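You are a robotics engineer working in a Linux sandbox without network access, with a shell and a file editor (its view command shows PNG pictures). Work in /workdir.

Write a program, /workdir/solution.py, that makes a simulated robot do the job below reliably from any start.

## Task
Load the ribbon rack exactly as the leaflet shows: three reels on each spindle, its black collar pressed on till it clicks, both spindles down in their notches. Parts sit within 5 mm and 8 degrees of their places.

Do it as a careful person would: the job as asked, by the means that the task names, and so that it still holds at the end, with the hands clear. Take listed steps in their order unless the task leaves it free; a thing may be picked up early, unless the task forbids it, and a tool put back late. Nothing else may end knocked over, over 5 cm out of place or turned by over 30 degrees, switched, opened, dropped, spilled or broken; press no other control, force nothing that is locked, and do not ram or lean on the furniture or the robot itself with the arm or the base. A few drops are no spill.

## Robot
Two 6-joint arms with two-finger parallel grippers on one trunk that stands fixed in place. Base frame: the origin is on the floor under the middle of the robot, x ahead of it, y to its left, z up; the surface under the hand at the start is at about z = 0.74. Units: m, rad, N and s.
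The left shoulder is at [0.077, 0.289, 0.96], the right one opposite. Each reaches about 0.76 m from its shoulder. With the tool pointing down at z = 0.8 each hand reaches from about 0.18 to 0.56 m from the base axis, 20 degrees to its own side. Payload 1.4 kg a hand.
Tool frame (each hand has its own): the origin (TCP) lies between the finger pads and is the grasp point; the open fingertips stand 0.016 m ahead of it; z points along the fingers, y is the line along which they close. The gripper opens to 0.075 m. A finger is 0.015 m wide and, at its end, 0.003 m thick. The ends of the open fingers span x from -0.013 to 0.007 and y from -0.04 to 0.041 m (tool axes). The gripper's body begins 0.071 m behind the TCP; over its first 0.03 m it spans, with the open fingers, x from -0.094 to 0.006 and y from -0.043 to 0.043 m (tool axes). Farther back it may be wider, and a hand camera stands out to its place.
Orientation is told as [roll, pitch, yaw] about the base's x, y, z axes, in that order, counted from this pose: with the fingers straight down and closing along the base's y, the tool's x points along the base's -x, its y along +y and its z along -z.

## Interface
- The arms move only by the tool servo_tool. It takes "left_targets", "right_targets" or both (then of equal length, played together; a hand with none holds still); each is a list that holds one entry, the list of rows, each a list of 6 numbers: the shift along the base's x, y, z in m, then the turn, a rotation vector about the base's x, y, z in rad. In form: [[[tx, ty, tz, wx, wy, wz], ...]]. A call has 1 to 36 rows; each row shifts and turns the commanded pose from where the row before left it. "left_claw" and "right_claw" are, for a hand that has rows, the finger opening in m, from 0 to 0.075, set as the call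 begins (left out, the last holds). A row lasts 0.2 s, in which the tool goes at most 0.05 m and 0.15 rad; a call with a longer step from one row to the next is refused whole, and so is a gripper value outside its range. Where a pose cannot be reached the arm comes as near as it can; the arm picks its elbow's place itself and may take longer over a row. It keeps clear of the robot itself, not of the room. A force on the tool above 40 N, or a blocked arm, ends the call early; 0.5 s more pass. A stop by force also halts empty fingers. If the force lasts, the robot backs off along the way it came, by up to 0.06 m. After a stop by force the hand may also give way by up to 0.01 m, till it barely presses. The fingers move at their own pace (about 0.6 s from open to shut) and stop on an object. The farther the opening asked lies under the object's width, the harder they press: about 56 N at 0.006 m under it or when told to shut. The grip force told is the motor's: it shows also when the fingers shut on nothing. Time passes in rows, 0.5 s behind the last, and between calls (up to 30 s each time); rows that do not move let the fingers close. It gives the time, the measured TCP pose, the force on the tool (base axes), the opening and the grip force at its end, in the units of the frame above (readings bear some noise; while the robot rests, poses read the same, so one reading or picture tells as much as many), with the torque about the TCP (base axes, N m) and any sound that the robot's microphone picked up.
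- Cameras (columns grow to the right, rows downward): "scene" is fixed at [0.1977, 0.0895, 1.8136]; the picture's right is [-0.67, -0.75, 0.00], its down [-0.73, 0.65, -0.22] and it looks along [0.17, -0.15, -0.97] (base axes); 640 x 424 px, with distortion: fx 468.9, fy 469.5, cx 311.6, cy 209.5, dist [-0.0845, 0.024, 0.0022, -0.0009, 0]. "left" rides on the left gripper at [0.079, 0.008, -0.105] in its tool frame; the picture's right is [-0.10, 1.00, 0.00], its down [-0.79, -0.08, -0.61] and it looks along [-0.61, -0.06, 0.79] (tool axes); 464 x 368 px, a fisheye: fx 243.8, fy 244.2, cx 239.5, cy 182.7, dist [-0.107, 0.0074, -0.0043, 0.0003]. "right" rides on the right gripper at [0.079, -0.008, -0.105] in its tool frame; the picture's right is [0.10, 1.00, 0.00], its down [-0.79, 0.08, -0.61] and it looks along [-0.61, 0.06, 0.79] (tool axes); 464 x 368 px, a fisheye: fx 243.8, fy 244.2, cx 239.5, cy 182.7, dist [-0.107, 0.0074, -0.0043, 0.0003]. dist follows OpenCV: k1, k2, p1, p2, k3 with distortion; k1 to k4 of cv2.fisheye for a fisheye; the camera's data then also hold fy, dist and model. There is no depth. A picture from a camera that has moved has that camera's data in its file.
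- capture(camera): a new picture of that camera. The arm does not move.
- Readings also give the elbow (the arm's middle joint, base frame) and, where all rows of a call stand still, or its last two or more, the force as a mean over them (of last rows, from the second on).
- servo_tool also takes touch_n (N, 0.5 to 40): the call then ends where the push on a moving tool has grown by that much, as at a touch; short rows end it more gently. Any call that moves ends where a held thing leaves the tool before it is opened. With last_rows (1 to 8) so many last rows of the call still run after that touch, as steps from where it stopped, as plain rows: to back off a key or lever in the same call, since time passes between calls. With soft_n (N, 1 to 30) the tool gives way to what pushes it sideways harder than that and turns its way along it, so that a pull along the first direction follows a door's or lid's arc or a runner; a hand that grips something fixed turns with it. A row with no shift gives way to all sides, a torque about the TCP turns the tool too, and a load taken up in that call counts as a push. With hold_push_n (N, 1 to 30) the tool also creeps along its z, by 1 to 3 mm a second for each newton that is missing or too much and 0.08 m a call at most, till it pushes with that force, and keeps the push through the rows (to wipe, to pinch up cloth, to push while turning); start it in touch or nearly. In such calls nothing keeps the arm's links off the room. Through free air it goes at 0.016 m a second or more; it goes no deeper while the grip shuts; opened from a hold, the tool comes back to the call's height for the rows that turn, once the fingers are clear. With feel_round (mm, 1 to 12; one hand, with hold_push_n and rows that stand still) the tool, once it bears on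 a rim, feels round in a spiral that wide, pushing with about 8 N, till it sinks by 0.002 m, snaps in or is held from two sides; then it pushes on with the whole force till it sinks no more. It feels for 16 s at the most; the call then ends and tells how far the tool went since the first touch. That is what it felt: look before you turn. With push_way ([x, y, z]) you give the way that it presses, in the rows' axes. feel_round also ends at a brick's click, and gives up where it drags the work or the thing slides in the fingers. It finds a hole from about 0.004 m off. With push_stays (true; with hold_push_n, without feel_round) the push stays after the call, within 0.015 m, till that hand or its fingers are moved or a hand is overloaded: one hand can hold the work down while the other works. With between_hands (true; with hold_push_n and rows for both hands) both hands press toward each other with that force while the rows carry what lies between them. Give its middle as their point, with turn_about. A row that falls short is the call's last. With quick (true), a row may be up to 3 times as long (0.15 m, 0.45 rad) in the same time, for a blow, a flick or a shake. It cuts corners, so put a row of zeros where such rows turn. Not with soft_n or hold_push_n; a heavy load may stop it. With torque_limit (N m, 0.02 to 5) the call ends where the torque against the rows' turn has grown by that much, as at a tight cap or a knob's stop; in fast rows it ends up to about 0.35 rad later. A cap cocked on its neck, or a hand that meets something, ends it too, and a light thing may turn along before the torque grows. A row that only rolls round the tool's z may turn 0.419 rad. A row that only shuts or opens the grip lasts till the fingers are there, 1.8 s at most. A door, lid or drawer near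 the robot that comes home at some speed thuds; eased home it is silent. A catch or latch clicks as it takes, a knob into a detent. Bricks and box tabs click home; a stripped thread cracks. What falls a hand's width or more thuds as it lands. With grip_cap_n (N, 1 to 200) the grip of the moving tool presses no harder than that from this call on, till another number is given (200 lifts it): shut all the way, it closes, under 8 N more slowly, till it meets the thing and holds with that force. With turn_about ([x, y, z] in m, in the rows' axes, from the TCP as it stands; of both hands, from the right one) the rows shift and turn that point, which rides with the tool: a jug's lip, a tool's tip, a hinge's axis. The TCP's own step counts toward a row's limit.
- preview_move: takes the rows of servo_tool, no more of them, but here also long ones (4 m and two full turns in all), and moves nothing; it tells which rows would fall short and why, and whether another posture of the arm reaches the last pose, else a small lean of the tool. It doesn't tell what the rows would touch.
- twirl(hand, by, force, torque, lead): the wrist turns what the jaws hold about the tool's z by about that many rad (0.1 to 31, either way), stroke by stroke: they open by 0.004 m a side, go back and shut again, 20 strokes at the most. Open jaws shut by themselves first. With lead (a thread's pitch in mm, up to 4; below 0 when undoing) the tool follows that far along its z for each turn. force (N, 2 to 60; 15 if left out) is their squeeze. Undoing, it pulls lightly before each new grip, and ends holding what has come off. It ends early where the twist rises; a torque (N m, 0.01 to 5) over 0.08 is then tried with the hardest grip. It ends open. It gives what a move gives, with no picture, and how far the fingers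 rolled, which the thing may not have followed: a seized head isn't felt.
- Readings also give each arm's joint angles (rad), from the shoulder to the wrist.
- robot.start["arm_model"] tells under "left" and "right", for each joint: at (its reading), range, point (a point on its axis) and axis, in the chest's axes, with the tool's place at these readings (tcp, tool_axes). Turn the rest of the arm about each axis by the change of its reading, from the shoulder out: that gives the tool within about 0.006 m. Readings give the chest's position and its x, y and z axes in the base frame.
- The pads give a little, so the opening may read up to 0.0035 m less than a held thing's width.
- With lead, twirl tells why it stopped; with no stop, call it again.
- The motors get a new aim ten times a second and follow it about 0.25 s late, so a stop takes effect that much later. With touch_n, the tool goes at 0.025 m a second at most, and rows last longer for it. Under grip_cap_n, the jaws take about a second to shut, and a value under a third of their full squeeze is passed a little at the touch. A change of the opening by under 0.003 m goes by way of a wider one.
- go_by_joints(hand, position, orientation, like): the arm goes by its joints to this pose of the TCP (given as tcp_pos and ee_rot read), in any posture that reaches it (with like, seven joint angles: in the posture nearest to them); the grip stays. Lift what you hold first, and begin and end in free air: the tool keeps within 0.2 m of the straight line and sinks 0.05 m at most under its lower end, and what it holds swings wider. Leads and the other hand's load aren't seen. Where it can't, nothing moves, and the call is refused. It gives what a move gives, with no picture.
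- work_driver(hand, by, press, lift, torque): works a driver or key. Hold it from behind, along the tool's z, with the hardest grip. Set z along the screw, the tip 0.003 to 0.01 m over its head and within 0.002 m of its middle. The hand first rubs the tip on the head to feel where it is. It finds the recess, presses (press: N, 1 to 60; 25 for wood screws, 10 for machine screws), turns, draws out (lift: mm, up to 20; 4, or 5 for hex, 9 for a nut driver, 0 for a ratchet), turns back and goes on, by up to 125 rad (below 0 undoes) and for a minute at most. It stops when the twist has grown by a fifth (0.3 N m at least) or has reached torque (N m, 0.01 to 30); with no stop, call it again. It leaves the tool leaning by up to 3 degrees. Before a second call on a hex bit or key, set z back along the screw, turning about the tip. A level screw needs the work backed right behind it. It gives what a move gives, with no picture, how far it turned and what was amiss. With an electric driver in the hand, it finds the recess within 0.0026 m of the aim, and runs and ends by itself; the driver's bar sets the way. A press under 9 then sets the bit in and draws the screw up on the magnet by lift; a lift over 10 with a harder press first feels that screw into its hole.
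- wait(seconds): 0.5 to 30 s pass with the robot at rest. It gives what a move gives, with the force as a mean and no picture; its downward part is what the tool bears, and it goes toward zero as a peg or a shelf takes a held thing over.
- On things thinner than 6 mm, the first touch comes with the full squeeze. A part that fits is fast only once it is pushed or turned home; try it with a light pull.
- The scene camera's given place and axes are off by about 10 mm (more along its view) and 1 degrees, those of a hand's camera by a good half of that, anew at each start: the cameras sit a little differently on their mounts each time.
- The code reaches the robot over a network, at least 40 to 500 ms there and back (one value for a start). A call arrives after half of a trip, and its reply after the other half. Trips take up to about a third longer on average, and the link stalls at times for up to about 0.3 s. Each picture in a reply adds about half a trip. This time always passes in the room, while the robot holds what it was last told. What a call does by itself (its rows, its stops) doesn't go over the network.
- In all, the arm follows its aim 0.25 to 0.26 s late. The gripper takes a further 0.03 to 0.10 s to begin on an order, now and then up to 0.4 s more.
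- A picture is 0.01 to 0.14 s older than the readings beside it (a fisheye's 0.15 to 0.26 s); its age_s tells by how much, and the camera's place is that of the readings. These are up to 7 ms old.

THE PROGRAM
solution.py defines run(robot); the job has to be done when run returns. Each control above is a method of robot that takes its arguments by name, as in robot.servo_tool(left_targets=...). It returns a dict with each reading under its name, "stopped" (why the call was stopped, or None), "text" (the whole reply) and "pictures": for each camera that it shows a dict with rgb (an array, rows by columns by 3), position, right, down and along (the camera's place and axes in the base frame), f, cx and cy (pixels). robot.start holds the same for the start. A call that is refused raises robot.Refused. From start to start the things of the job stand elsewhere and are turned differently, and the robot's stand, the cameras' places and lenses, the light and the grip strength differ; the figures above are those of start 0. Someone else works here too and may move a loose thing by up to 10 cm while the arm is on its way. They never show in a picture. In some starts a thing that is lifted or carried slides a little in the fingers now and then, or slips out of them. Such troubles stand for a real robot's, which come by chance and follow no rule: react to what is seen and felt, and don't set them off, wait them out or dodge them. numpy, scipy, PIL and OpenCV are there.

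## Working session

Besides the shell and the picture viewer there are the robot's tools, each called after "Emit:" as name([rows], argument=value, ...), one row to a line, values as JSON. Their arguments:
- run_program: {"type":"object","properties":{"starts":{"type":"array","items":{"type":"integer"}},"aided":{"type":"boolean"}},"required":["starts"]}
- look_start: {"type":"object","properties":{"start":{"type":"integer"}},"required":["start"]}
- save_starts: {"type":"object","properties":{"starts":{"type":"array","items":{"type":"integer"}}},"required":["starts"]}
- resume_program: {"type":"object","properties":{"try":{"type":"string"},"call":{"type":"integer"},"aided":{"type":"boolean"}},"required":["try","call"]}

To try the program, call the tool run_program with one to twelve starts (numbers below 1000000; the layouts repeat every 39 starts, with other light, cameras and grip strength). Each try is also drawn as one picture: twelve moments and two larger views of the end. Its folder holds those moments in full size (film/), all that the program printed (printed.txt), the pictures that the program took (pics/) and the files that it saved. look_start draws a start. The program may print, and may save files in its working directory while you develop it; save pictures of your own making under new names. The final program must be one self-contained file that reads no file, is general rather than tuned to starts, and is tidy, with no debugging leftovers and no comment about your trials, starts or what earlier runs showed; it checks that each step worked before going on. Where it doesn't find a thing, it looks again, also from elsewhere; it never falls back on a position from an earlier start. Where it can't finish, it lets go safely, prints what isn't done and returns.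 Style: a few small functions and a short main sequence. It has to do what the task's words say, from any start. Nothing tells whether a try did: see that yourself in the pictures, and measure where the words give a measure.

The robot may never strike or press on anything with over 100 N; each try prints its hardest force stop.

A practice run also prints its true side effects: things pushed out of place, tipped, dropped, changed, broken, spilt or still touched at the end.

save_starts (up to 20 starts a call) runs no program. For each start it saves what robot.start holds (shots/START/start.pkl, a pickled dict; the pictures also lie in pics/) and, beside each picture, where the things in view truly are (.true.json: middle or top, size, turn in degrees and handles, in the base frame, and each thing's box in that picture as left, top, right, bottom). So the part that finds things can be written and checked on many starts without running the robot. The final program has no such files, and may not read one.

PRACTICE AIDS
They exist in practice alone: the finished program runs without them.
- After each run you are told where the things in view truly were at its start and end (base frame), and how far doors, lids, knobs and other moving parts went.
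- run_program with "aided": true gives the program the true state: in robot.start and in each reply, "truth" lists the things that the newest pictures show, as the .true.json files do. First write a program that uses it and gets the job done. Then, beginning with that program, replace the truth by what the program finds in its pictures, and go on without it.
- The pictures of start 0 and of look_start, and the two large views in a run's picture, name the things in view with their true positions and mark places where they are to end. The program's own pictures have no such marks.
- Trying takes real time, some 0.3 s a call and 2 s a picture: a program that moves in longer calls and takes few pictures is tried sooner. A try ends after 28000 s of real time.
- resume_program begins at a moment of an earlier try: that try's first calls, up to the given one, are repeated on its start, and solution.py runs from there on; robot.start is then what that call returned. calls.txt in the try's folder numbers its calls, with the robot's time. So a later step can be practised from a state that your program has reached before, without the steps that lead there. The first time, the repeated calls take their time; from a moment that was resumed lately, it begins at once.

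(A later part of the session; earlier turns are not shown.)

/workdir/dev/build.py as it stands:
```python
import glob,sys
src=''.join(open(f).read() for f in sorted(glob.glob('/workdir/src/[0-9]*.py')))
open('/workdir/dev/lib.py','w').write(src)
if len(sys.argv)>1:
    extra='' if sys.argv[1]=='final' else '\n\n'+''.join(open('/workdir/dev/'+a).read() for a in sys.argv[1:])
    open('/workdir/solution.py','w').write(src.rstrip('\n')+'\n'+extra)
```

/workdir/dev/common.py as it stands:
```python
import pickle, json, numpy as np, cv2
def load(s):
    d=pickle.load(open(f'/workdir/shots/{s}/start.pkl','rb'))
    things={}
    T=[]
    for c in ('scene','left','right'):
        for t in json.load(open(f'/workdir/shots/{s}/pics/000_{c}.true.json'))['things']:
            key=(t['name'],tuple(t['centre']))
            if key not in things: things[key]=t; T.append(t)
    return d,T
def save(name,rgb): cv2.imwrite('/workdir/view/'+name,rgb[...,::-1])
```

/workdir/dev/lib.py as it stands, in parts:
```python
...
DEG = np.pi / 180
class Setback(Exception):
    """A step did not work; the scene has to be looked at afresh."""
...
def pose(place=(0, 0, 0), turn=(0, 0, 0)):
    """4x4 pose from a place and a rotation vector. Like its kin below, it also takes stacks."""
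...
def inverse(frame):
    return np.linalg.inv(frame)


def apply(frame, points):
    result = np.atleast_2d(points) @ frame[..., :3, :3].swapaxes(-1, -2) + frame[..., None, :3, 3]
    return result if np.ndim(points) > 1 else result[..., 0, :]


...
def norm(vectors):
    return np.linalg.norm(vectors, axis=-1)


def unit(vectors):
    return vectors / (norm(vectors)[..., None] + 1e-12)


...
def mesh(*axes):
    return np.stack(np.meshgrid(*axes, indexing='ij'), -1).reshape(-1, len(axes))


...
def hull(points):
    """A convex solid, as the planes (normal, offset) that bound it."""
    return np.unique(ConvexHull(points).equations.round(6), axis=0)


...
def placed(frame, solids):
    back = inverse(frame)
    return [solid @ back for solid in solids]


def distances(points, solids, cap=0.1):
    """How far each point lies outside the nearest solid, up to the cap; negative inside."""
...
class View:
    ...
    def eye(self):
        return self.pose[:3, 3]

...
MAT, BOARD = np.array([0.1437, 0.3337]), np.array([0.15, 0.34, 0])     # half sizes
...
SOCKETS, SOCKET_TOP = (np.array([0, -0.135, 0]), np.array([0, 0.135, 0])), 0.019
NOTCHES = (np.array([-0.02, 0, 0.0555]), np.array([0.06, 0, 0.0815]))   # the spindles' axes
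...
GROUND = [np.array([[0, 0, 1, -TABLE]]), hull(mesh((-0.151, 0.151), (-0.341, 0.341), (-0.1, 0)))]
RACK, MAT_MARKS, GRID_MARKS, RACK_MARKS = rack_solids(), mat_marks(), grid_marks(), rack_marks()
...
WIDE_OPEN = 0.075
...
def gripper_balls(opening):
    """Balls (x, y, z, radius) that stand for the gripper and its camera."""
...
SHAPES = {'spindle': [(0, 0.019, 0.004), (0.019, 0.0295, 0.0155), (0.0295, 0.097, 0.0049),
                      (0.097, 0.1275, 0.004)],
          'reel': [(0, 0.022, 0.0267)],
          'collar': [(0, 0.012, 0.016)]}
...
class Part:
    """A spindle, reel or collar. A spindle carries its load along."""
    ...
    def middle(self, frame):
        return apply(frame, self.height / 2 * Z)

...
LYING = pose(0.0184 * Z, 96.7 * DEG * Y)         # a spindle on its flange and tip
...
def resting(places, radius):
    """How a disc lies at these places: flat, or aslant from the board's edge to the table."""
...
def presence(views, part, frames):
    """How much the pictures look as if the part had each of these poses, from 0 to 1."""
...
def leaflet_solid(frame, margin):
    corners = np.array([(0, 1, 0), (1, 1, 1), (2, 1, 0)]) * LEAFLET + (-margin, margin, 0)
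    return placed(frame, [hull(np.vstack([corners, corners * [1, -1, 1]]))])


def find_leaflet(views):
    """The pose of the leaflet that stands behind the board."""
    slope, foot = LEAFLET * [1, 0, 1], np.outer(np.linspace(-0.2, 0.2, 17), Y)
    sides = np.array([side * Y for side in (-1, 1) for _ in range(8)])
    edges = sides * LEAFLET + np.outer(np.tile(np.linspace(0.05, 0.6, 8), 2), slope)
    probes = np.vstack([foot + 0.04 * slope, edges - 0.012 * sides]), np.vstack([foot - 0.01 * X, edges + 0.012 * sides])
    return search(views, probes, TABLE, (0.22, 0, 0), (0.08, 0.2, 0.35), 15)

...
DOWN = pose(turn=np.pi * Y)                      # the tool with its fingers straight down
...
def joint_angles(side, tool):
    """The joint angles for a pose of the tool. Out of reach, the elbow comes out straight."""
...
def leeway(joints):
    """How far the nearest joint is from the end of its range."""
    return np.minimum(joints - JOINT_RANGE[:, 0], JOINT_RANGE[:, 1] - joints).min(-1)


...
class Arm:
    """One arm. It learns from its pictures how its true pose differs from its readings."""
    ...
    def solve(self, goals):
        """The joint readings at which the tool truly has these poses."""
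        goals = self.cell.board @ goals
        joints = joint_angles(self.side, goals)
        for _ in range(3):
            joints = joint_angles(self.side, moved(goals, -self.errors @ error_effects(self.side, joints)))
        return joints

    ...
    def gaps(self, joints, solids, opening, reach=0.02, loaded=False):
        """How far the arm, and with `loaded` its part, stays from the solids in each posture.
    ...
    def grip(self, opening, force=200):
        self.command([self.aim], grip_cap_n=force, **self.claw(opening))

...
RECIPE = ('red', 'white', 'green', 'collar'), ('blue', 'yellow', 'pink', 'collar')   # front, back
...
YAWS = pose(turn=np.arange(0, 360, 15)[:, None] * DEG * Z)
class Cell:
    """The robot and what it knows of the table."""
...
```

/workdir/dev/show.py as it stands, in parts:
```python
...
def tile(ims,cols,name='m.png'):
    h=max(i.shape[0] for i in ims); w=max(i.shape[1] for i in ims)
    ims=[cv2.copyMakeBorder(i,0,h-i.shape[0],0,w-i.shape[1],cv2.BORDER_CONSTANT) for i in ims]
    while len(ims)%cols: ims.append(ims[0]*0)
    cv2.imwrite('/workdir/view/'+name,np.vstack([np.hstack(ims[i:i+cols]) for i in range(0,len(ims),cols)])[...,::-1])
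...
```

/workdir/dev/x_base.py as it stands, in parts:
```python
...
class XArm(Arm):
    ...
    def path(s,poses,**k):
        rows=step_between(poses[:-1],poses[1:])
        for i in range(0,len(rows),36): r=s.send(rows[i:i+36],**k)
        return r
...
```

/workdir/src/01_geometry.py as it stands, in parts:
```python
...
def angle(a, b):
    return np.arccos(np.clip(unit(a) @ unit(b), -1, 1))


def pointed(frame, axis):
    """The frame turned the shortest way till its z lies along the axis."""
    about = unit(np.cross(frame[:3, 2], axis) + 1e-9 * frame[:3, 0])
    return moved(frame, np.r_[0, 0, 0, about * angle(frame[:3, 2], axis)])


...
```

View /workdir/start0/pics/000_scene.png

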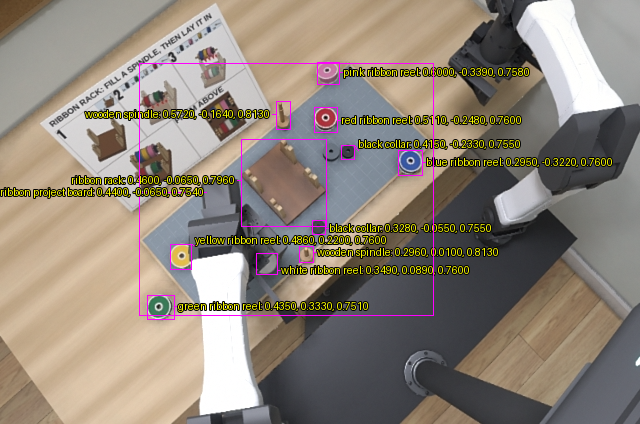

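```bash
cd /workdir && cp -r src bak/src_2 && cat > src/09_plan.py <<'EOF'

# ---------------------------------------------------------------- planning moves

# How a kind of part is gripped: the point between the pads that meets its axis, the heights
# on that axis (best first), the hand's leans from it, the opening before and on it, the force.
Style = namedtuple('Style', 'pad heights leans opening width force')
STYLES = {'reel': Style((-0.001, 0, 0.015), (0.005, 0.009), range(-20, 51, 10), WIDE_OPEN, 0.052, 35),
          'collar': Style((-0.001, 0, 0.015), (0.0045, 0.007), range(-30, 51, 10), 0.05, 0.0305, 200),
          'spindle': Style((-0.001, 0, 0.01), (0.07, 0.048), range(-70, 71, 10), 0.04, 0.009, 35),
          'loaded': Style((-0.006, 0, 0.002), (0.064, 0.074), range(-90, 91, 10), 0.068, 0.051, 45)}
# Where a part is to go: its pose at rest, and heights over that: where the hand lets go,
# and where the part may catch on its way down. Last, the spindle that it goes on.
Berth = namedtuple('Berth', 'rest drop rims host', defaults=(-0.003, (), None))
Move = namedtuple('Move', 'cost arm part grip berth')
PIN_FLOOR, SHOULDER, TIP = 0.001, 0.0985, 0.1285                 # heights of a spindle in a socket
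RISE = 0.04                                      # a part is lifted straight by this much
AWKWARD = 3                                      # the cost from which a detour is considered


def style_of(part):
    return STYLES['loaded' if part.load else part.kind]


def socket_berth(socket):
    return Berth(pose(socket + PIN_FLOOR * Z), rims=(SOCKET_TOP - PIN_FLOOR,))


def spindle_berth(socket, spindle, part):
    """The place of the next part on a spindle that stands in the socket."""
    if part.kind == 'collar':
        return Berth(pose(socket + SHOULDER * Z), 0.004, (TIP - SHOULDER,), spindle)
    seat = PIN_FLOOR + SHAPES['spindle'][1][1] + len(spindle.load) * part.height
    return Berth(pose(socket + seat * Z), max(0.052 - seat, 0.002), (TIP - seat, SHOULDER - seat), spindle)


def notch_berth(notch):
    return Berth(pose(notch + 0.0642 * Y, np.pi / 2 * X), -0.002, (0.029, 0.017))


def hover_height(berth):
    return max(berth.rims, default=0.01) + 0.025


def standoff(tools, distance):
    """Poses up and back from these, from which an open hand comes in."""
    return pose(distance * unit(Z - tools[..., :3, 2])) @ tools


def stance_costs(arm, part, tools, rise, host=None):
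    """How awkward each of these poses of the tool is, to take or leave the part at."""
    shape, tools = tools.shape[:-2], tools.reshape(-1, 4, 4)
    costs, opening = np.full(len(tools), np.inf), style_of(part).opening
    good = np.flatnonzero((tools[:, 2, 2] < -0.3) & (leeway(joint_angles(arm.side, arm.cell.board @ tools)) > 0))
    if len(good):
        tools = tools[good]
        joints = arm.solve(np.array([tools, standoff(tools, 0.025), standoff(tools, 0.055), pose(rise * Z) @ tools]))
        slack = leeway(joints).min(0)
        below = GROUND + (host.solids(host.pose) if host else [])
        gap = arm.gaps(joints.reshape(-1, 6), arm.cell.solids(without=[part, host]), opening).reshape(4, -1).min(0)
        clear = (slack > 0.08) & (gap > 0.003) & (arm.gaps(joints[0], below, opening) > 0.001)
        costs[good] = np.where(clear, 0, np.inf) + 4 * np.maximum(1 - gap / 0.02, 0) ** 2 \
            + 2 * np.maximum(1 - slack / 0.35, 0) ** 2 + 0.15 * abs(joints[0, :, 5]) + 0.5 * (1 + tools[:, 2, 2])
    return costs.reshape(shape)


def leaving_costs(arm, part, grips, berth):
    """The same for leaving the part in the berth, with these poses of the tool in its frame."""
    lift = max(berth.drop, 0)
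    return stance_costs(arm, part, pose(lift * Z) @ berth.rest @ grips, hover_height(berth) - lift, berth.host)


def grip_choices(part, lean):
    """Poses of the tool in the part's frame, in rows that differ in yaw only; and each row's cost."""
    style = style_of(part)
    choices = mesh(style.heights, [degrees * DEG for degrees in style.leans if abs(degrees) <= lean])
    grips = pose(choices[:, :1] * Z, -choices[:, 1:] * Y) @ DOWN @ pose(-np.array(style.pad))
    balls = gripper_balls(style.opening)
    clear = (distances(apply(grips, balls[:, :3]), part.solids(np.eye(4))) - balls[:, 3]).min(1) > 0.002
    costs = 0.5 * (choices[:, 0] != style.heights[0]) + 2 * (choices[:, 1] - 10 * DEG) ** 2 * (not part.load)
    return YAWS @ grips[clear, None], costs[clear]


def plan(cell, part, berth):
    """The best way for one hand to take the part to the berth."""
    best, others = Move(np.inf, None, part, None, berth), cell.solids([part, berth.host], fixed=False)
    if distances(part.balls(berth.rest)[:, :3], others).min() < 0.002:
        return best
    grips, costs = grip_choices(part, 30 if berth.host else 90)
    for arm in cell.arms:
        taking = stance_costs(arm, part, part.pose @ grips, RISE)
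        rows = np.flatnonzero(np.isfinite(taking).any(1))
        if len(rows):
            totals = taking[rows].min(1) + leaving_costs(arm, part, grips[rows], berth).min(1) + costs[rows]
            if totals.min() < best.cost:
                row = rows[totals.argmin()]
                best = Move(totals.min(), arm, part, grips[row, taking[row].argmin()], berth)
    return best


def free_spots(cell, part):
    """Berths to set the part aside in, the best first: free sockets, or roomy places on the mat."""
    solids = cell.solids(without=[part])
    if part.kind == 'spindle':
        yield from (socket_berth(socket) for socket in SOCKETS if distances(socket + 0.06 * Z, solids) > 0.02)
        return
    places = mesh(np.linspace(-0.115, 0.115, 16), np.linspace(-0.3, 0.3, 41), [0])
    room = np.min([distances(places + height * Z, solids) for height in (0.008, 0.07)], 0)
    room = np.minimum(room, np.min([norm(places - socket) for socket in SOCKETS], 0) - 0.045)
    costs = np.max([norm(places - arm.shoulder) for arm in cell.arms], 0) + 4 * np.maximum(0.06 - room, 0)
    costs[room < 0.04] = np.inf
    for _ in range(6):
        if np.isfinite(costs).any():
            place = places[costs.argmin()]
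            costs[norm(places - place) < 0.07] = np.inf
            yield Berth(pose(place))


@contextmanager
def supposing(cell, **facts):
    """Think of the table as being otherwise for a while."""
    true = {name: getattr(cell, name) for name in facts}
    vars(cell).update(facts)
    yield
    vars(cell).update(true)


def detour(cell, other, cost_after, least):
    """The move that sets a part aside, if that and the cost after it stay under the least so far."""
    best = None
    for spot in free_spots(cell, other):
        first = plan(cell, other, spot)
        if first.cost + 1.5 < least:
            with supposing(other, pose=spot.rest):
                total = first.cost + 1.5 + cost_after()
            if total < least:
                best, least = first._replace(cost=total), total
        if best and least < AWKWARD + 1.5:
            break
    return best


def next_move(cell, part, berth):
    """The move to the berth, or a better one before it: of the part, or of what is in its way."""
    best, ends = plan(cell, part, berth), np.array([part.middle(part.pose), berth.rest[:3, 3]])
    if best.cost > AWKWARD:
        best = detour(cell, part, lambda: plan(cell, part, berth).cost, best.cost) or best
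    for other in cell.loose:
        if best.cost > AWKWARD + 1.5 and other is not part and other.pose is not None \
                and norm(ends - other.middle(other.pose)).min() < 0.08 + 1.5 * other.height:
            with supposing(other, pose=None):
                helps = plan(cell, part, berth).cost + 1.5 < best.cost
            best = helps and detour(cell, other, lambda: plan(cell, part, berth).cost, best.cost) or best
    if not np.isfinite(best.cost):
        raise Setback(f'no hand gets the {part.name} part to its place')
    return best


def full_spindle(socket):
    """A spindle as it will stand in the socket when it is filled."""
    spindle = Part('spindle')
    spindle.pose, spindle.load = socket_berth(socket).rest, [Part(name) for name in RECIPE[0]]
    return spindle


def socket_cost(cell, socket, notch):
    """How awkward it is to fill a spindle in this socket and lay it in the notch."""
    spindle, reel = full_spindle(socket), Part('red')
    with supposing(cell, loose=[]):
        laying = min(plan(cell, spindle, notch_berth(notch)).cost, 3 * AWKWARD)
        spindle.load = []
        grips, costs = grip_choices(reel, 30)
        berth = spindle_berth(socket, spindle, reel)
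        return laying + 4 * min((leaving_costs(arm, reel, grips, berth).min(1) + costs).min() for arm in cell.arms)


def clearing_move(cell, socket):
    """A move that sets aside a part which a full spindle in the socket would hem in, or None."""
    spindle = full_spindle(socket)
    for part in cell.loose:
        if part.kind != 'spindle' and part.pose is not None and norm(part.pose[:3, 3] - socket) < 0.12:
            def cost_later():
                with supposing(cell, spindles=cell.spindles + [spindle]):
                    return plan(cell, part, Berth(pose(socket + TIP * Z), host=spindle)).cost
            cost = cost_later()
            move = cost > AWKWARD and detour(cell, part, cost_later, cost)
            if move:
                return move
    return None
EOF
cat > dev/t_plan.py <<'EOF'
import sys,pickle,os,time; sys.path.insert(0,'/workdir/dev')
import lib
from lib import *
from common import load
np.set_printoptions(precision=0,suppress=True,linewidth=200)
def truth_cell(s,robot=None):
    r=pickle.load(open('/workdir/shots/%d/views.pkl'%s,'rb')); d,T=load(s)
    c=Cell.__new__(Cell); c.robot=robot; c.state=d; c.clicks=0; c.board=r['tb']
    ped=hull(mesh((-0.2, min(0.172, c.board[0, 3] - 0.2)), (-0.46, 0.46), (0.8, 0.865)))
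    c.furniture=RACK+placed(inverse(c.board),[ped])+leaflet_solid(find_leaflet(list(r['views'].values())),.006)
    c.loose=[]; c.spindles=[]; c.busy=None
    for name,ctr,tilt,yaw in r['parts']:
        if name in('rack','board','leaflet'): continue
        p=Part(name)
        if name=='spindle' and tilt>45:
            V=list(r['views'].values()); turns=pose(turn=np.arange(0,360,3)[:,None]*DEG*Z)@LYING@pose(-p.height/2*Z); turns[:,:3,3]=ctr-turns[:,:3,2]*p.height/2
            p.pose=turns[presence(V,p,turns).argmax()]
        else: p.pose=resting(ctr,0 if name=='spindle' else SHAPES[p.kind][0][2])
        c.loose.append(p)
    c.arms=[Arm(c,'left'),Arm(c,'right')]
    return c
def desc(m):
    return '%s:%s%.1f/%.0f'%(m.part.name[:3],m.arm.name[0],m.cost,np.arctan2(-m.grip[2,0],-m.grip[2,2])/DEG) if m.arm else 'inf'
if __name__=='__main__':
  for s in eval(sys.argv[1]):
    if not os.path.exists('/workdir/shots/%d/views.pkl'%s): continue
    c=truth_cell(s); t=time.time(); out=[]
    for k,names in enumerate(RECIPE):
        sc=[socket_cost(c,S,NOTCHES[k]) for S in SOCKETS]; S=SOCKETS[int(np.argmin(sc))]; out.append('[%.1f %.1f]'%tuple(sc))
        for i in range(4):
            m=clearing_move(c,S)
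            if not m: break
            out.append('<'+desc(m)+'>'); m.part.pose=m.berth.rest
        def go(p,b):
            for i in range(4):
                try: m=next_move(c,p,b)
                except Setback: out.append('**FAIL '+p.name); p.pose=b.rest; return
                final=m.part is p and m.berth is b
                out.append(desc(m) if final else '('+desc(m)+')'); m.part.pose=m.berth.rest
                if final: return
        def choose(n): return min([p for p in c.loose if p.name==n],key=lambda p:norm(p.pose[:3,3]-S))
        sp=choose('spindle'); go(sp,socket_berth(S)); c.loose.remove(sp); c.spindles.append(sp)
        for i,n in enumerate(names):
            p=choose(n); go(p,spindle_berth(S,sp,p)); c.loose.remove(p); sp.load.append(p)
        go(sp,notch_berth(NOTCHES[k])); out.append('|')
    print(s,' '.join(out),'%.0fs'%(time.time()-t),flush=True)
EOF
python3 dev/build.py && (python3 dev/t_plan.py "[0,1,2,5,10,12,13]" > /tmp/p1.txt 2>&1 & python3 dev/t_plan.py "[14,18,33,34,36,37,38]" > /tmp/p2.txt 2>&1; wait; cat /tmp/p1.txt /tmp/p2.txt)
```

```text
0 [1.2 1.2] spi:l0.0/10 red:r0.6/20 whi:l0.1/20 gre:l0.0/10 col:l0.1/10 spi:r1.2/-40 | [0.9 0.9] spi:r0.1/20 blu:r0.7/20 yel:l0.0/10 pin:r0.5/30 col:r0.9/20 spi:r0.8/-40 | 6s
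1 [1.1 1.2] <col:r2.2/10> spi:r0.1/20 red:r0.4/0 whi:l1.0/30 gre:r0.5/10 col:r0.1/10 spi:r1.0/-40 | [0.8 0.8] spi:r0.1/20 blu:r0.0/10 yel:r0.9/0 pin:r0.0/10 col:l0.4/30 spi:r0.6/-50 | 9s
2 [1.1 1.5] <col:r1.7/10> spi:r0.0/10 red:r0.1/10 whi:l0.2/20 gre:l0.1/20 col:r0.0/10 spi:r1.0/-40 | [0.8 2.6] spi:r0.1/20 blu:r0.0/10 yel:l1.1/20 (pin:l7.3/50) pin:r0.0/10 col:l0.1/20 spi:r0.7/-40 | 12s
5 [1.0 1.8] **FAIL spindle red:r0.1/10 whi:l0.2/20 gre:l0.3/20 col:r0.7/10 spi:r1.0/-40 | [0.7 2.8] spi:l0.2/20 blu:r0.1/10 yel:l0.1/20 pin:r0.0/10 col:l0.3/20 spi:r0.7/-40 | 6s
10 [1.0 1.8] spi:r0.0/10 red:r0.1/10 whi:l0.2/20 gre:l0.3/20 col:r0.0/10 spi:r1.0/-40 | [0.7 2.8] spi:l0.3/20 blu:r0.4/0 yel:l1.1/20 pin:r0.0/10 **FAIL collar spi:r0.7/-40 | 12s
12 [1.0 1.8] <col:l3.7/0> spi:r0.0/10 red:r0.0/10 whi:l0.3/20 gre:l0.1/20 col:r0.1/10 spi:r1.0/-40 | [0.7 2.8] spi:r0.0/10 blu:r0.1/10 yel:l0.2/20 pin:r0.2/10 col:l0.2/20 spi:r0.7/-40 | 10s
13 [1.2 1.2] spi:r0.0/10 red:r0.1/10 whi:r0.1/10 gre:r1.3/0 col:r0.0/10 spi:r1.0/-50 | [0.8 0.8] spi:r0.0/10 blu:r0.8/0 (yel:r3.6/40) yel:r0.0/10 pin:r0.0/10 col:r0.2/20 spi:r0.7/-50 | 9s
14 [1.0 1.7] spi:l0.1/10 red:r0.1/20 whi:l0.1/10 gre:l1.6/-20 col:r1.6/10 spi:l1.7/60 | [0.7 1.8] spi:r0.0/10 blu:r0.1/10 yel:l0.0/10 pin:r0.0/10 **FAIL collar spi:r0.6/-50 | 10s
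18 [inf 1.7] spi:l0.0/10 **FAIL red whi:l0.6/10 gre:l0.4/10 col:r2.5/30 spi:r1.7/60 | [inf 9.1] spi:r0.4/30 (blu:r3.0/40) blu:l0.1/10 yel:l0.0/10 **FAIL pink col:r0.9/30 **FAIL spindle | 9s
33 [1.2 1.2] spi:r0.1/20 red:r0.4/30 whi:r0.1/20 gre:r1.5/30 col:r1.5/-10 spi:r1.0/-40 | [0.8 0.8] spi:r0.1/20 blu:r0.2/10 (yel:l1.6/0) yel:r0.0/10 pin:r0.9/10 **FAIL collar spi:r0.7/-50 | 12s
34 [1.0 1.8] spi:r0.0/10 red:r0.3/10 whi:l0.1/20 gre:l0.2/20 **FAIL collar spi:r1.0/-40 | [0.7 2.8] spi:l0.3/20 blu:r0.9/10 yel:l0.1/20 pin:r0.1/10 col:l0.2/20 spi:r0.7/-40 | 11s
36 [1.1 1.9] spi:l0.4/30 red:r0.1/10 (whi:r5.2/50) whi:r0.0/10 gre:l1.0/30 col:r0.0/10 spi:r1.0/-40 | [0.7 3.2] spi:l0.5/30 blu:r0.0/10 yel:l0.9/30 pin:r0.9/30 col:l0.9/30 spi:r0.7/-50 | 9s
37 [1.0 1.8] spi:r0.0/10 red:r0.1/10 whi:r0.5/10 gre:l0.1/20 col:r0.0/10 spi:r1.0/-40 | [0.7 2.8] (yel:l3.8/0) spi:l2.1/60 blu:r0.0/10 yel:r0.1/10 pin:r0.1/10 col:l0.3/20 spi:r0.7/-40 | 8s
38 [1.2 1.2] **FAIL spindle red:r0.4/30 whi:l0.0/10 gre:l0.0/10 col:l0.0/10 spi:r1.2/-40 | [0.9 0.9] spi:r0.4/30 blu:r0.5/20 yel:l0.1/10 pin:r0.6/20 col:r0.5/20 spi:r0.8/-40 | 5s
```

```bash
cd /workdir && cat > dev/map.py <<'EOF'
import sys; sys.path.insert(0,'/workdir/dev')
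from t_plan import *
from show import tile
COL=dict(red=(220,30,30),white=(240,240,240),green=(30,150,60),blue=(40,60,220),yellow=(230,200,30),pink=(240,130,190),collar=(20,20,20),spindle=(150,100,40))
def draw(c,title=''):
    k=650; im=np.full((420,720,3),170,np.uint8)
    P=lambda p:np.round(np.c_[360-np.atleast_2d(p)[:,1]*k,200-np.atleast_2d(p)[:,0]*k]).astype(np.int32)
    pts=mesh(np.arange(-.33,.3,.002),np.arange(-.55,.55,.002),[0])
    for z,col in ((-.002,(120,150,190)),(.01,(130,100,80)),(.06,(90,70,60))):
        for q in P(pts[distances(pts+z*Z,c.furniture+GROUND[1:]*(z<0))<0]): cv2.circle(im,tuple(q.tolist()),1,col,-1)
    for p in c.loose+c.spindles:
        if p.pose is not None: cv2.fillPoly(im,[cv2.convexHull(P(p.balls(p.pose)[:,:3]))],COL[p.name])
    for a in c.arms: cv2.circle(im,tuple(P(a.shoulder)[0].tolist()),6,(255,0,255),-1)
    cv2.putText(im,title,(5,20),0,.7,(0,0,0),2); return im
if __name__=='__main__':
    ims=[]
    for s in eval(sys.argv[1]):
        c=truth_cell(s); ims.append(draw(c,str(s))); print(s,[(p.name,(p.pose[:2,3]*1e3).round().tolist()) for p in c.loose if p.kind!='reel'])
    tile(ims,2)
EOF
python3 dev/map.py "[5,38,37,18,10,14,33,34]"
```

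```text
5 [('spindle', [-89.0, 288.0]), ('spindle', [183.0, -252.0]), ('collar', [17.0, 365.0]), ('collar', [119.0, -112.0])]
38 [('spindle', [41.0, 124.0]), ('spindle', [182.0, -274.0]), ('collar', [-138.0, 129.0]), ('collar', [-26.0, -200.0])]
37 [('spindle', [-16.0, 173.0]), ('spindle', [-142.0, -209.0]), ('collar', [148.0, 81.0]), ('collar', [67.0, -227.0])]
18 [('spindle', [-68.0, 182.0]), ('spindle', [-161.0, -157.0]), ('collar', [-46.0, -100.0]), ('collar', [-140.0, -291.0])]
10 [('spindle', [-113.0, 299.0]), ('spindle', [13.0, -352.0]), ('collar', [-154.0, -20.0]), ('collar', [1.0, -277.0])]
14 [('spindle', [70.0, -196.0]), ('spindle', [-20.0, -99.0]), ('collar', [81.0, -140.0]), ('collar', [-156.0, -208.0])]
33 [('spindle', [-31.0, 167.0]), ('spindle', [135.0, -28.0]), ('collar', [-157.0, 78.0]), ('collar', [68.0, -100.0])]
34 [('spindle', [-124.0, 242.0]), ('spindle', [141.0, -331.0]), ('collar', [-48.0, 171.0]), ('collar', [-155.0, -197.0])]
```

View /workdir/view/m.png

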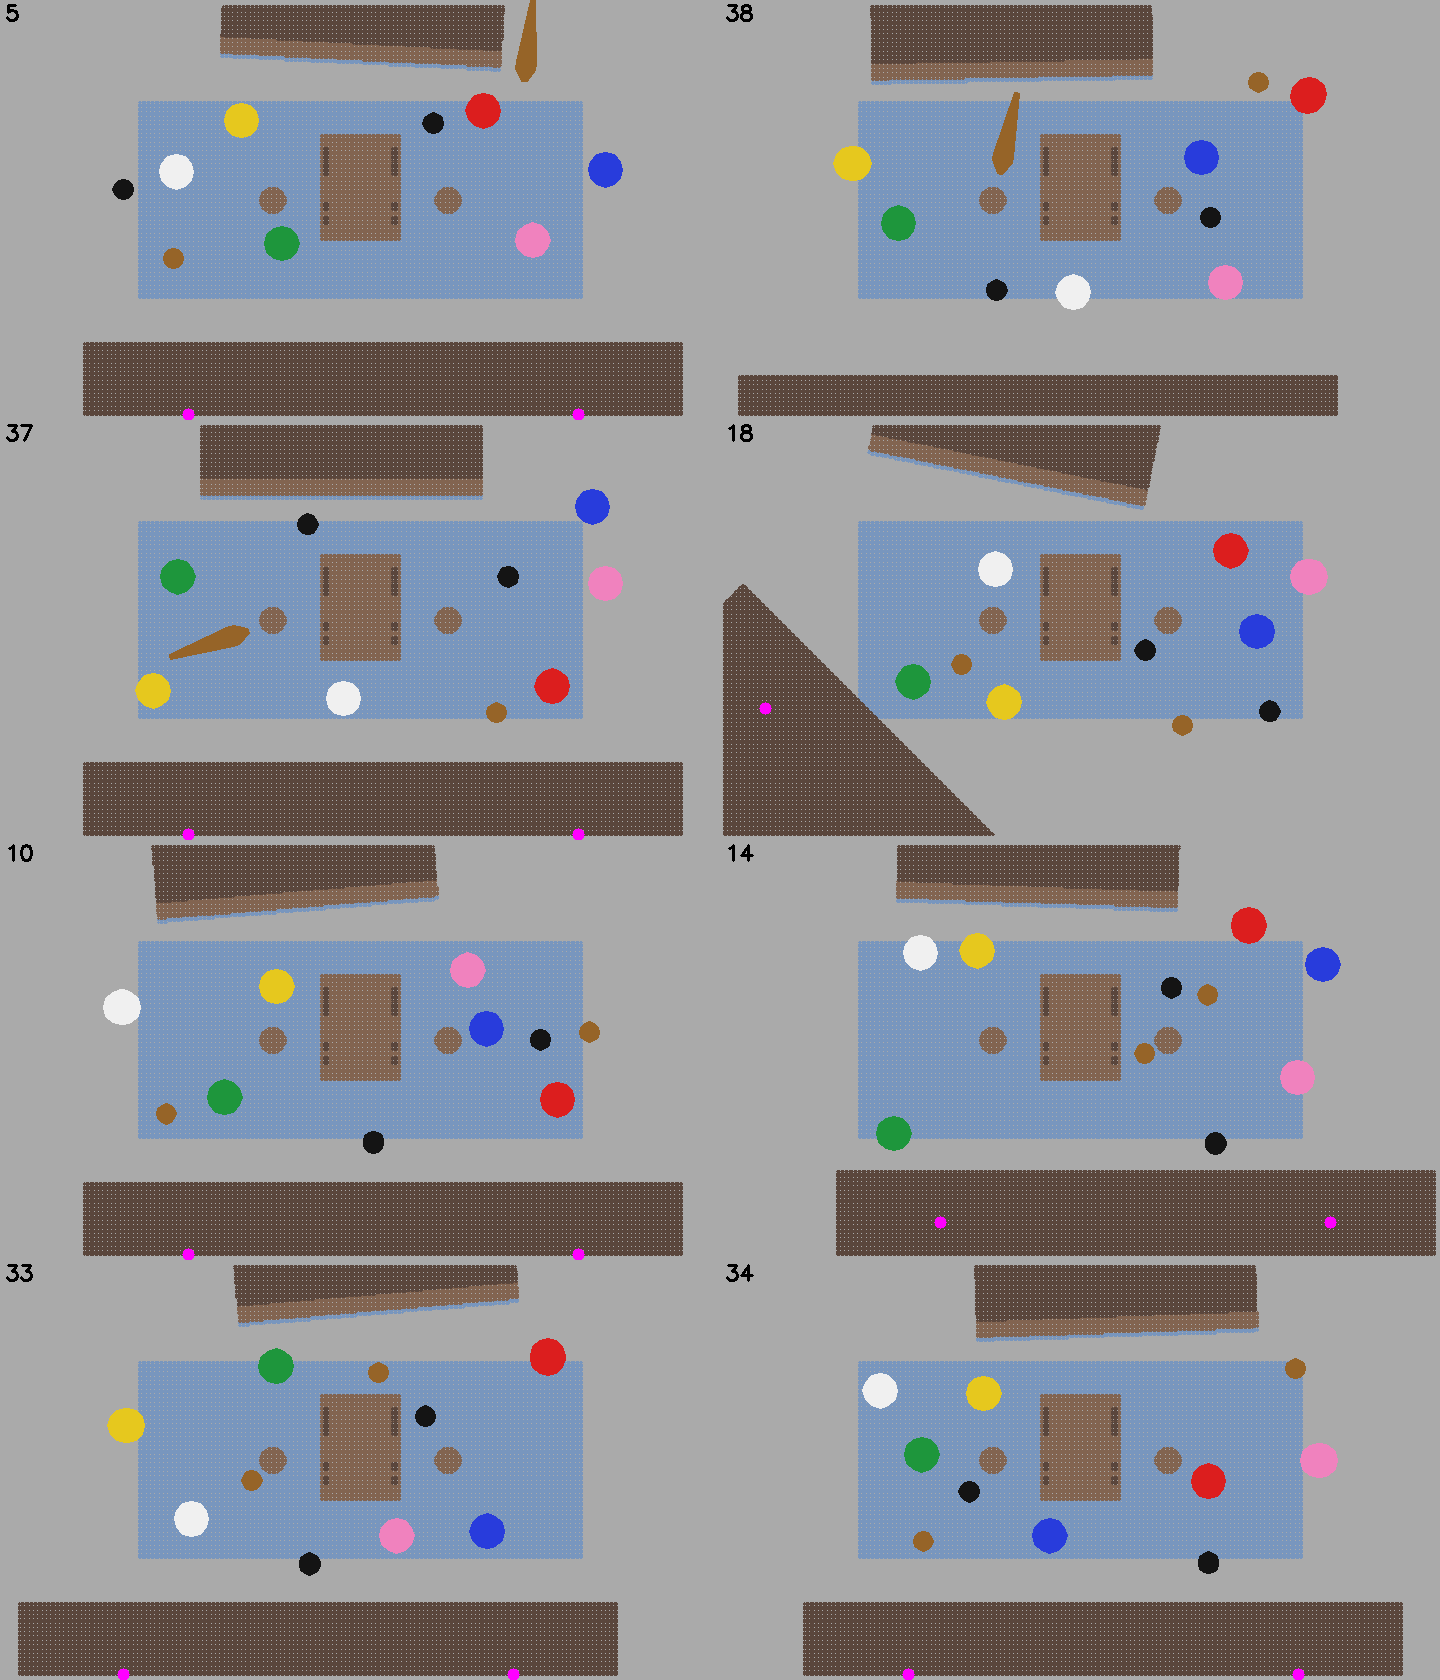

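```bash
cd /workdir && cat > dev/t_why.py <<'EOF'
import sys; sys.path.insert(0,'/workdir/dev')
from t_plan import *
def why(c,part,leans=None):
    st=style_of(part)
    print(part.name,part.pose[:3,3]*1e3,'tilt',angle(part.pose[:3,2],Z)/DEG, 'base',apply(c.board,part.pose[:3,3])*1e3)
    for arm in c.arms:
      for h in st.heights:
        out=[]
        for l in leans or st.leans:
            g=YAWS@pose(h*Z,-l*DEG*Y)@DOWN@pose(-np.array(st.pad)); tools=part.pose@g
            joints=arm.solve(np.array([tools, standoff(tools, 0.025), standoff(tools, 0.055), pose(RISE * Z) @ tools]))
            slack=leeway(joints).min(0); gap=arm.gaps(joints.reshape(-1, 6), c.solids(without=[part]), st.opening).reshape(4, -1).min(0); gr=arm.gaps(joints[0],GROUND,st.opening)
            ok=(slack>.08)&(tools[:,2,2]<-.3)
            if ok.any():
                k=np.where(ok,np.minimum(gap-.003,gr-.001),-9).argmax(); out.append('%d:y%d s%.2f g%.0f gr%.1f'%(l,k*15,slack[k],gap[k]*1e3,gr[k]*1e3))
            else: out.append('%d:s%.2f'%(l,slack.max()))
        print('  ',arm.name,h,' | '.join(out))
for s,n,k in ((10,'collar',0),(14,'collar',1),(33,'collar',0),(34,'collar',1)):
    c=truth_cell(s); r=pickle.load(open('/workdir/shots/%d/views.pkl'%s,'rb')); print(s,[(x[1]*1e3,x[2]) for x in r['parts'] if x[0]==n][k]); why(c,[p for p in c.loose if p.name==n][k])
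c=truth_cell(18)
for n in('red','pink'): why(c,[p for p in c.loose if p.name==n][0],range(30,81,10))
EOF
python3 dev/t_why.py
```

```text
10 (array([-154.,  -20.,    4.]), 31)
collar [-154.  -20.   -2.] tilt 26.74368250036811 base [236.  15. 747.]
   left 0.0045 -30:y60 s0.28 g-11 gr-1.5 | -20:y60 s0.17 g-20 gr-1.0 | -10:y285 s0.73 g-29 gr-2.0 | 0:y285 s0.82 g-38 gr-2.7 | 10:y285 s0.76 g-36 gr-3.7 | 20:y270 s0.56 g-38 gr-4.4 | 30:y195 s0.24 g-33 gr3.4 | 40:y195 s0.11 g-23 gr2.3 | 50:y210 s0.19 g-17 gr0.9
   left 0.007 -30:y60 s0.28 g-8 gr0.7 | -20:y60 s0.16 g-17 gr1.2 | -10:y300 s0.73 g-30 gr1.1 | 0:y285 s0.82 g-36 gr-0.5 | 10:y285 s0.76 g-34 gr-1.5 | 20:y270 s0.56 g-36 gr-2.2 | 30:y195 s0.24 g-31 gr5.2 | 40:y195 s0.11 g-24 gr4.5 | 50:y210 s0.19 g-18 gr3.1
   right 0.0045 -30:y60 s0.09 g-11 gr-1.5 | -20:y60 s0.39 g-20 gr-1.0 | -10:y75 s0.65 g-29 gr-2.0 | 0:y75 s0.82 g-38 gr-2.7 | 10:y75 s0.83 g-36 gr-3.7 | 20:y90 s0.68 g-38 gr-4.4 | 30:y165 s0.28 g-33 gr3.4 | 40:y165 s0.16 g-23 gr2.3 | 50:y150 s0.26 g-17 gr0.9
   right 0.007 -30:y60 s0.09 g-8 gr0.7 | -20:y60 s0.38 g-17 gr1.2 | -10:y60 s0.66 g-30 gr1.1 | 0:y75 s0.82 g-36 gr-0.5 | 10:y75 s0.82 g-34 gr-1.5 | 20:y90 s0.69 g-36 gr-2.2 | 30:y165 s0.28 g-31 gr5.2 | 40:y165 s0.17 g-24 gr4.5 | 50:y150 s0.26 g-18 gr3.1
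14 (array([-156., -208.,    4.]), 27)
collar [-156. -208.   -3.] tilt 24.147738745664505 base [ 184. -123.  746.]
   left 0.0045 -30:y45 s0.18 g-9 gr0.8 | -20:y45 s0.10 g-20 gr1.3 | -10:y300 s0.23 g-29 gr-0.6 | 0:y285 s0.57 g-40 gr-2.1 | 10:y270 s0.87 g-46 gr-2.9 | 20:y180 s0.33 g-41 gr0.9 | 30:y180 s0.25 g-31 gr-0.0 | 40:y180 s0.16 g-21 gr0.4 | 50:y195 s0.29 g-15 gr0.1
   left 0.007 -30:y45 s0.18 g-7 gr3.1 | -20:y45 s0.10 g-17 gr3.6 | -10:y300 s0.22 g-30 gr1.7 | 0:y285 s0.56 g-41 gr0.1 | 10:y315 s0.74 g-45 gr0.8 | 20:y180 s0.34 g-38 gr3.2 | 30:y195 s0.49 g-31 gr4.6 | 40:y180 s0.16 g-19 gr1.4 | 50:y195 s0.30 g-13 gr2.3
   right 0.0045 -30:y45 s0.58 g-9 gr0.8 | -20:y45 s0.75 g-20 gr1.3 | -10:y60 s0.64 g-29 gr-0.6 | 0:y75 s0.47 g-40 gr-2.1 | 10:y90 s0.28 g-46 gr-2.9 | 20:y180 s0.13 g-41 gr0.9 | 30:y165 s0.17 g-31 gr2.3 | 40:y150 s0.17 g-32 gr1.6 | 50:y135 s0.14 g-30 gr-2.0
   right 0.007 -30:y45 s0.57 g-7 gr3.1 | -20:y45 s0.74 g-17 gr3.6 | -10:y60 s0.64 g-30 gr1.7 | 0:y75 s0.47 g-41 gr0.1 | 10:y45 s0.28 g-45 gr0.8 | 20:y180 s0.13 g-38 gr3.2 | 30:y165 s0.18 g-31 gr4.6 | 40:y150 s0.18 g-31 gr3.9 | 50:y135 s0.14 g-27 gr0.3
33 (array([-157.,   78.,    3.]), 26)
collar [-157.   78.   -3.] tilt 23.03568304367057 base [233.  13. 746.]
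   left 0.0045 -30:y60 s0.27 g-7 gr-1.1 | -20:y60 s0.17 g-16 gr-0.6 | -10:y285 s0.70 g-24 gr-1.4 | 0:y285 s0.89 g-33 gr-1.9 | 10:y285 s0.78 g-34 gr-3.0 | 20:y270 s0.59 g-35 gr-3.7 | 30:y195 s0.22 g-29 gr1.8 | 40:y195 s0.09 g-20 gr0.6 | 50:y210 s0.17 g-17 gr0.5
   left 0.007 -30:y60 s0.27 g-5 gr1.2 | -20:y60 s0.17 g-13 gr1.7 | -10:y285 s0.69 g-25 gr0.9 | 0:y285 s0.89 g-34 gr0.4 | 10:y285 s0.78 g-31 gr-0.7 | 20:y270 s0.59 g-32 gr-1.4 | 30:y225 s0.65 g-30 gr2.3 | 40:y195 s0.09 g-21 gr2.9 | 50:y210 s0.17 g-16 gr2.8
   right 0.0045 -30:y300 s0.21 g-7 gr-1.1 | -20:y60 s0.37 g-16 gr-0.6 | -10:y75 s0.63 g-24 gr-1.4 | 0:y75 s0.88 g-33 gr-1.9 | 10:y75 s0.89 g-34 gr-3.0 | 20:y90 s0.70 g-35 gr-3.7 | 30:y165 s0.25 g-29 gr1.8 | 40:y165 s0.13 g-20 gr0.6 | 50:y150 s0.23 g-14 gr0.5
   right 0.007 -30:y300 s0.21 g-5 gr1.2 | -20:y60 s0.36 g-13 gr1.7 | -10:y75 s0.62 g-25 gr0.9 | 0:y75 s0.88 g-34 gr0.4 | 10:y75 s0.89 g-31 gr-0.7 | 20:y90 s0.70 g-32 gr-1.4 | 30:y135 s0.75 g-30 gr2.3 | 40:y165 s0.13 g-21 gr2.9 | 50:y150 s0.24 g-15 gr2.8
34 (array([-155., -197.,    4.]), 30)
collar [-155. -197.   -2.] tilt 25.376932226138862 base [ 235. -162.  747.]
   left 0.0045 -30:y45 s0.25 g-10 gr0.8 | -20:y45 s0.18 g-21 gr1.3 | -10:y45 s0.09 g-36 gr0.4 | 0:y285 s0.39 g-37 gr-2.4 | 10:y285 s0.83 g-35 gr-3.5 | 20:y270 s0.93 g-36 gr-4.1 | 30:y180 s0.18 g-28 gr0.1 | 40:y180 s0.10 g-11 gr-0.6 | 50:y195 s0.23 g-5 gr0.6
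   left 0.007 -30:y45 s0.25 g-8 gr3.0 | -20:y45 s0.18 g-19 gr3.6 | -10:y45 s0.09 g-33 gr2.7 | 0:y285 s0.38 g-35 gr-0.2 | 10:y285 s0.83 g-33 gr-1.2 | 20:y270 s0.93 g-35 gr-1.9 | 30:y180 s0.18 g-27 gr2.4 | 40:y180 s0.10 g-12 gr1.2 | 50:y195 s0.23 g-6 gr2.8
   right 0.0045 -30:y60 s0.62 g-9 gr-1.3 | -20:y60 s0.74 g-18 gr-0.8 | -10:y75 s0.54 g-27 gr-1.8 | 0:y75 s0.36 g-37 gr-2.4 | 10:y75 s0.18 g-35 gr-3.5 | 20:y120 s0.11 g-44 gr-1.2 | 30:y135 s0.18 g-35 gr0.1 | 40:y120 s0.12 g-30 gr-3.3 | 50:s0.03
   right 0.007 -30:y60 s0.62 g-7 gr0.9 | -20:y60 s0.74 g-16 gr1.4 | -10:y60 s0.55 g-28 gr1.4 | 0:y75 s0.36 g-35 gr-0.2 | 10:y75 s0.18 g-33 gr-1.2 | 20:y120 s0.11 g-42 gr1.0 | 30:y135 s0.18 g-32 gr2.3 | 40:y120 s0.12 g-32 gr-1.0 | 50:s0.02
red [ 107. -231.    0.] tilt 0.00011459665254114654 base [738. -35. 749.]
   left 0.005 30:s-0.21 | 40:s-0.21 | 50:s-0.21 | 60:s-0.21 | 70:s-0.21 | 80:s0.17
   left 0.009 30:s-0.21 | 40:s-0.21 | 50:s-0.21 | 60:s-0.21 | 70:s-0.21 | 80:s0.19
   right 0.005 30:s-0.21 | 40:s-0.21 | 50:s-0.21 | 60:s0.07 | 70:y0 s0.19 g-7 gr-52.8 | 80:s0.54
   right 0.009 30:s-0.21 | 40:s-0.21 | 50:s-0.21 | 60:s0.08 | 70:y0 s0.20 g-7 gr-48.8 | 80:s0.55
pink [  67. -349.   -2.] tilt 14.769507859955223 base [ 793. -146.  747.]
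   left 0.005 30:s-0.21 | 40:s-0.21 | 50:s-0.21 | 60:s-0.21 | 70:s-0.21 | 80:s-0.21
   left 0.009 30:s-0.21 | 40:s-0.21 | 50:s-0.21 | 60:s-0.21 | 70:s-0.21 | 80:s-0.21
   right 0.005 30:s-0.21 | 40:s-0.21 | 50:s-0.21 | 60:s-0.21 | 70:s-0.21 | 80:s0.12
   right 0.009 30:s-0.21 | 40:s-0.21 | 50:s-0.21 | 60:s-0.21 | 70:s-0.21 | 80:s0.12
```

```bash
cd /workdir && python3 - <<'EOF'
import re
p='src/09_plan.py'; s=open(p).read()
s=s.replace("(0.005, 0.009), range(-20, 51, 10)","(0.005, 0.009), range(-40, 61, 10)")
s=s.replace("(0.0045, 0.007), range(-30, 51, 10)","(0.0045, 0.007), range(-60, 61, 10)")
s=s.replace("(0.07, 0.048), range(-70, 71, 10)","(0.07, 0.048), range(-130, 131, 10)")
s=s.replace("(0.064, 0.074), range(-90, 91, 10)","(0.064, 0.074), range(-120, 121, 10)")
s=s.replace("grip_choices(part, 30 if berth.host else 90)","grip_choices(part, 30 if berth.host else 180)")
s=s.replace("""2 * (choices[:, 1] - 10 * DEG) ** 2 * (not part.load)""","""np.minimum(2 * (choices[:, 1] - 10 * DEG) ** 2, 1) * (not part.load)""")
a=s.index("def free_spots"); b=s.index("@contextmanager")
s=s[:a]+'''def ways_to_lie(part):
    """Poses in which the part can be let go of on the mat, about the origin."""
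    if part.kind == 'spindle':
        lying = pose(SHAPES['reel'][0][2] * Z, np.pi / 2 * Y) if part.load else LYING
        return YAWS[::3] @ pose(-part.height / 2 * X) @ lying
    slant = angle(part.pose[:3, 2], Z)
    aslant = pointed(pose(SHAPES[part.kind][0][2] * np.sin(slant) * Z), part.pose[:3, 2])
    return [np.eye(4), aslant] if slant > 0.15 else [np.eye(4)]


def free_spots(cell, part):
    """Berths to set the part aside in, the best first: free sockets, or roomy places on the mat."""
    solids, size = cell.solids(without=[part]), max(0.04, 0.4 * part.height)
    if part.kind == 'spindle':
        yield from (socket_berth(socket) for socket in SOCKETS if distances(socket + 0.06 * Z, solids) > 0.02)
    places = mesh(np.linspace(-1, 1, 16) * (MAT[0] - 0.75 * size), np.linspace(-1, 1, 41) * (MAT[1] - size), [0])
    room = np.min([distances(places + height * Z, solids) for height in (0.008, 0.07)], 0)
    room = np.minimum(room, np.min([norm(places - socket) for socket in SOCKETS], 0) - 0.045)
    costs = np.max([norm(places - arm.shoulder) for arm in cell.arms], 0) + 4 * np.maximum(1.5 * size - room, 0)
    costs[room < size] = np.inf
    for _ in range(6):
        if np.isfinite(costs).any():
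            place = places[costs.argmin()]
            costs[norm(places - place) < 0.07] = np.inf
            yield from (Berth(pose(place) @ way) for way in ways_to_lie(part))


'''+s[b:]
s=s.replace('''def supposing(cell, **facts):
    """Think of the table as being otherwise for a while."""
    true = {name: getattr(cell, name) for name in facts}
    vars(cell).update(facts)
    yield
    vars(cell).update(true)''','''def supposing(thing, **facts):
    """Think of a thing as being otherwise for a while."""
    true = {name: getattr(thing, name) for name in facts}
    vars(thing).update(facts)
    yield
    vars(thing).update(true)''')
open(p,'w').write(s)
EOF
python3 dev/build.py && (python3 dev/t_plan.py "[5,10,14,37]" > /tmp/p1.txt 2>&1 & python3 dev/t_plan.py "[38,33,34,18]" > /tmp/p2.txt 2>&1; wait; cat /tmp/p1.txt /tmp/p2.txt)
```

```text
5 [1.0 1.8] **FAIL spindle red:r0.1/10 whi:l0.2/20 gre:l0.3/20 col:r0.7/10 spi:r1.0/-40 | [0.7 2.8] spi:l0.2/20 blu:r0.1/10 yel:l0.1/20 pin:r0.0/10 col:l0.3/20 spi:r0.7/-40 | 9s
10 [1.0 1.8] spi:r0.0/10 red:r0.1/10 whi:l0.2/20 gre:l0.3/20 col:r0.0/10 spi:r1.0/-40 | [0.7 2.8] spi:l0.3/20 blu:r0.4/0 yel:l1.1/20 pin:r0.0/10 **FAIL collar spi:r0.7/-40 | 17s
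14 [1.0 1.7] spi:l0.1/10 red:r0.1/20 whi:l0.1/10 gre:l1.4/-30 col:r1.6/10 spi:l1.7/60 | [0.7 1.8] spi:r0.0/10 blu:r0.1/10 yel:l0.0/10 pin:r0.0/10 (col:r5.1/-50) col:l0.3/10 spi:r0.6/-50 | 24s
37 [1.0 1.8] spi:r0.0/10 red:r0.1/10 whi:r0.5/10 gre:l0.1/20 col:r0.0/10 spi:r1.0/-40 | [0.7 2.8] spi:l3.7/-50 blu:r0.0/10 yel:l0.3/20 pin:r0.1/10 col:l0.3/20 spi:r0.7/-40 | 43s
38 [1.2 1.2] (spi:r6.1/130) spi:r1.5/60 red:r0.4/30 whi:l0.0/10 gre:l0.0/10 col:l0.0/10 spi:r1.2/-40 | [0.9 0.9] spi:r0.4/30 blu:r0.5/20 yel:l0.1/10 pin:r0.6/20 col:r0.5/20 spi:r0.8/-40 | 21s
33 [1.2 1.2] spi:r0.1/20 red:r0.4/30 whi:r0.1/20 gre:r1.5/30 col:r1.5/-10 spi:r1.0/-40 | [0.8 0.8] spi:r0.1/20 blu:r0.2/10 (yel:l1.6/10) yel:r0.0/10 pin:r0.9/10 (col:l4.1/-50) col:r0.2/10 spi:r0.7/-50 | 23s
34 [1.0 1.8] spi:r0.0/10 red:r0.3/10 whi:l0.1/20 gre:l0.2/20 (col:r4.2/-50) col:r0.4/0 spi:r1.0/-40 | [0.7 2.8] spi:l0.3/20 blu:r0.9/10 yel:l0.1/20 pin:r0.1/10 col:l0.2/20 spi:r0.7/-40 | 20s
18 [inf 1.7] spi:l0.0/10 **FAIL red whi:l0.6/10 gre:l0.4/10 col:r2.5/30 spi:r1.7/60 | [inf 9.1] spi:r0.4/30 (blu:r3.0/40) blu:l0.1/10 yel:l0.0/10 **FAIL pink col:r0.9/30 (spi:l2.7/60) spi:l0.6/100 | 12s
```

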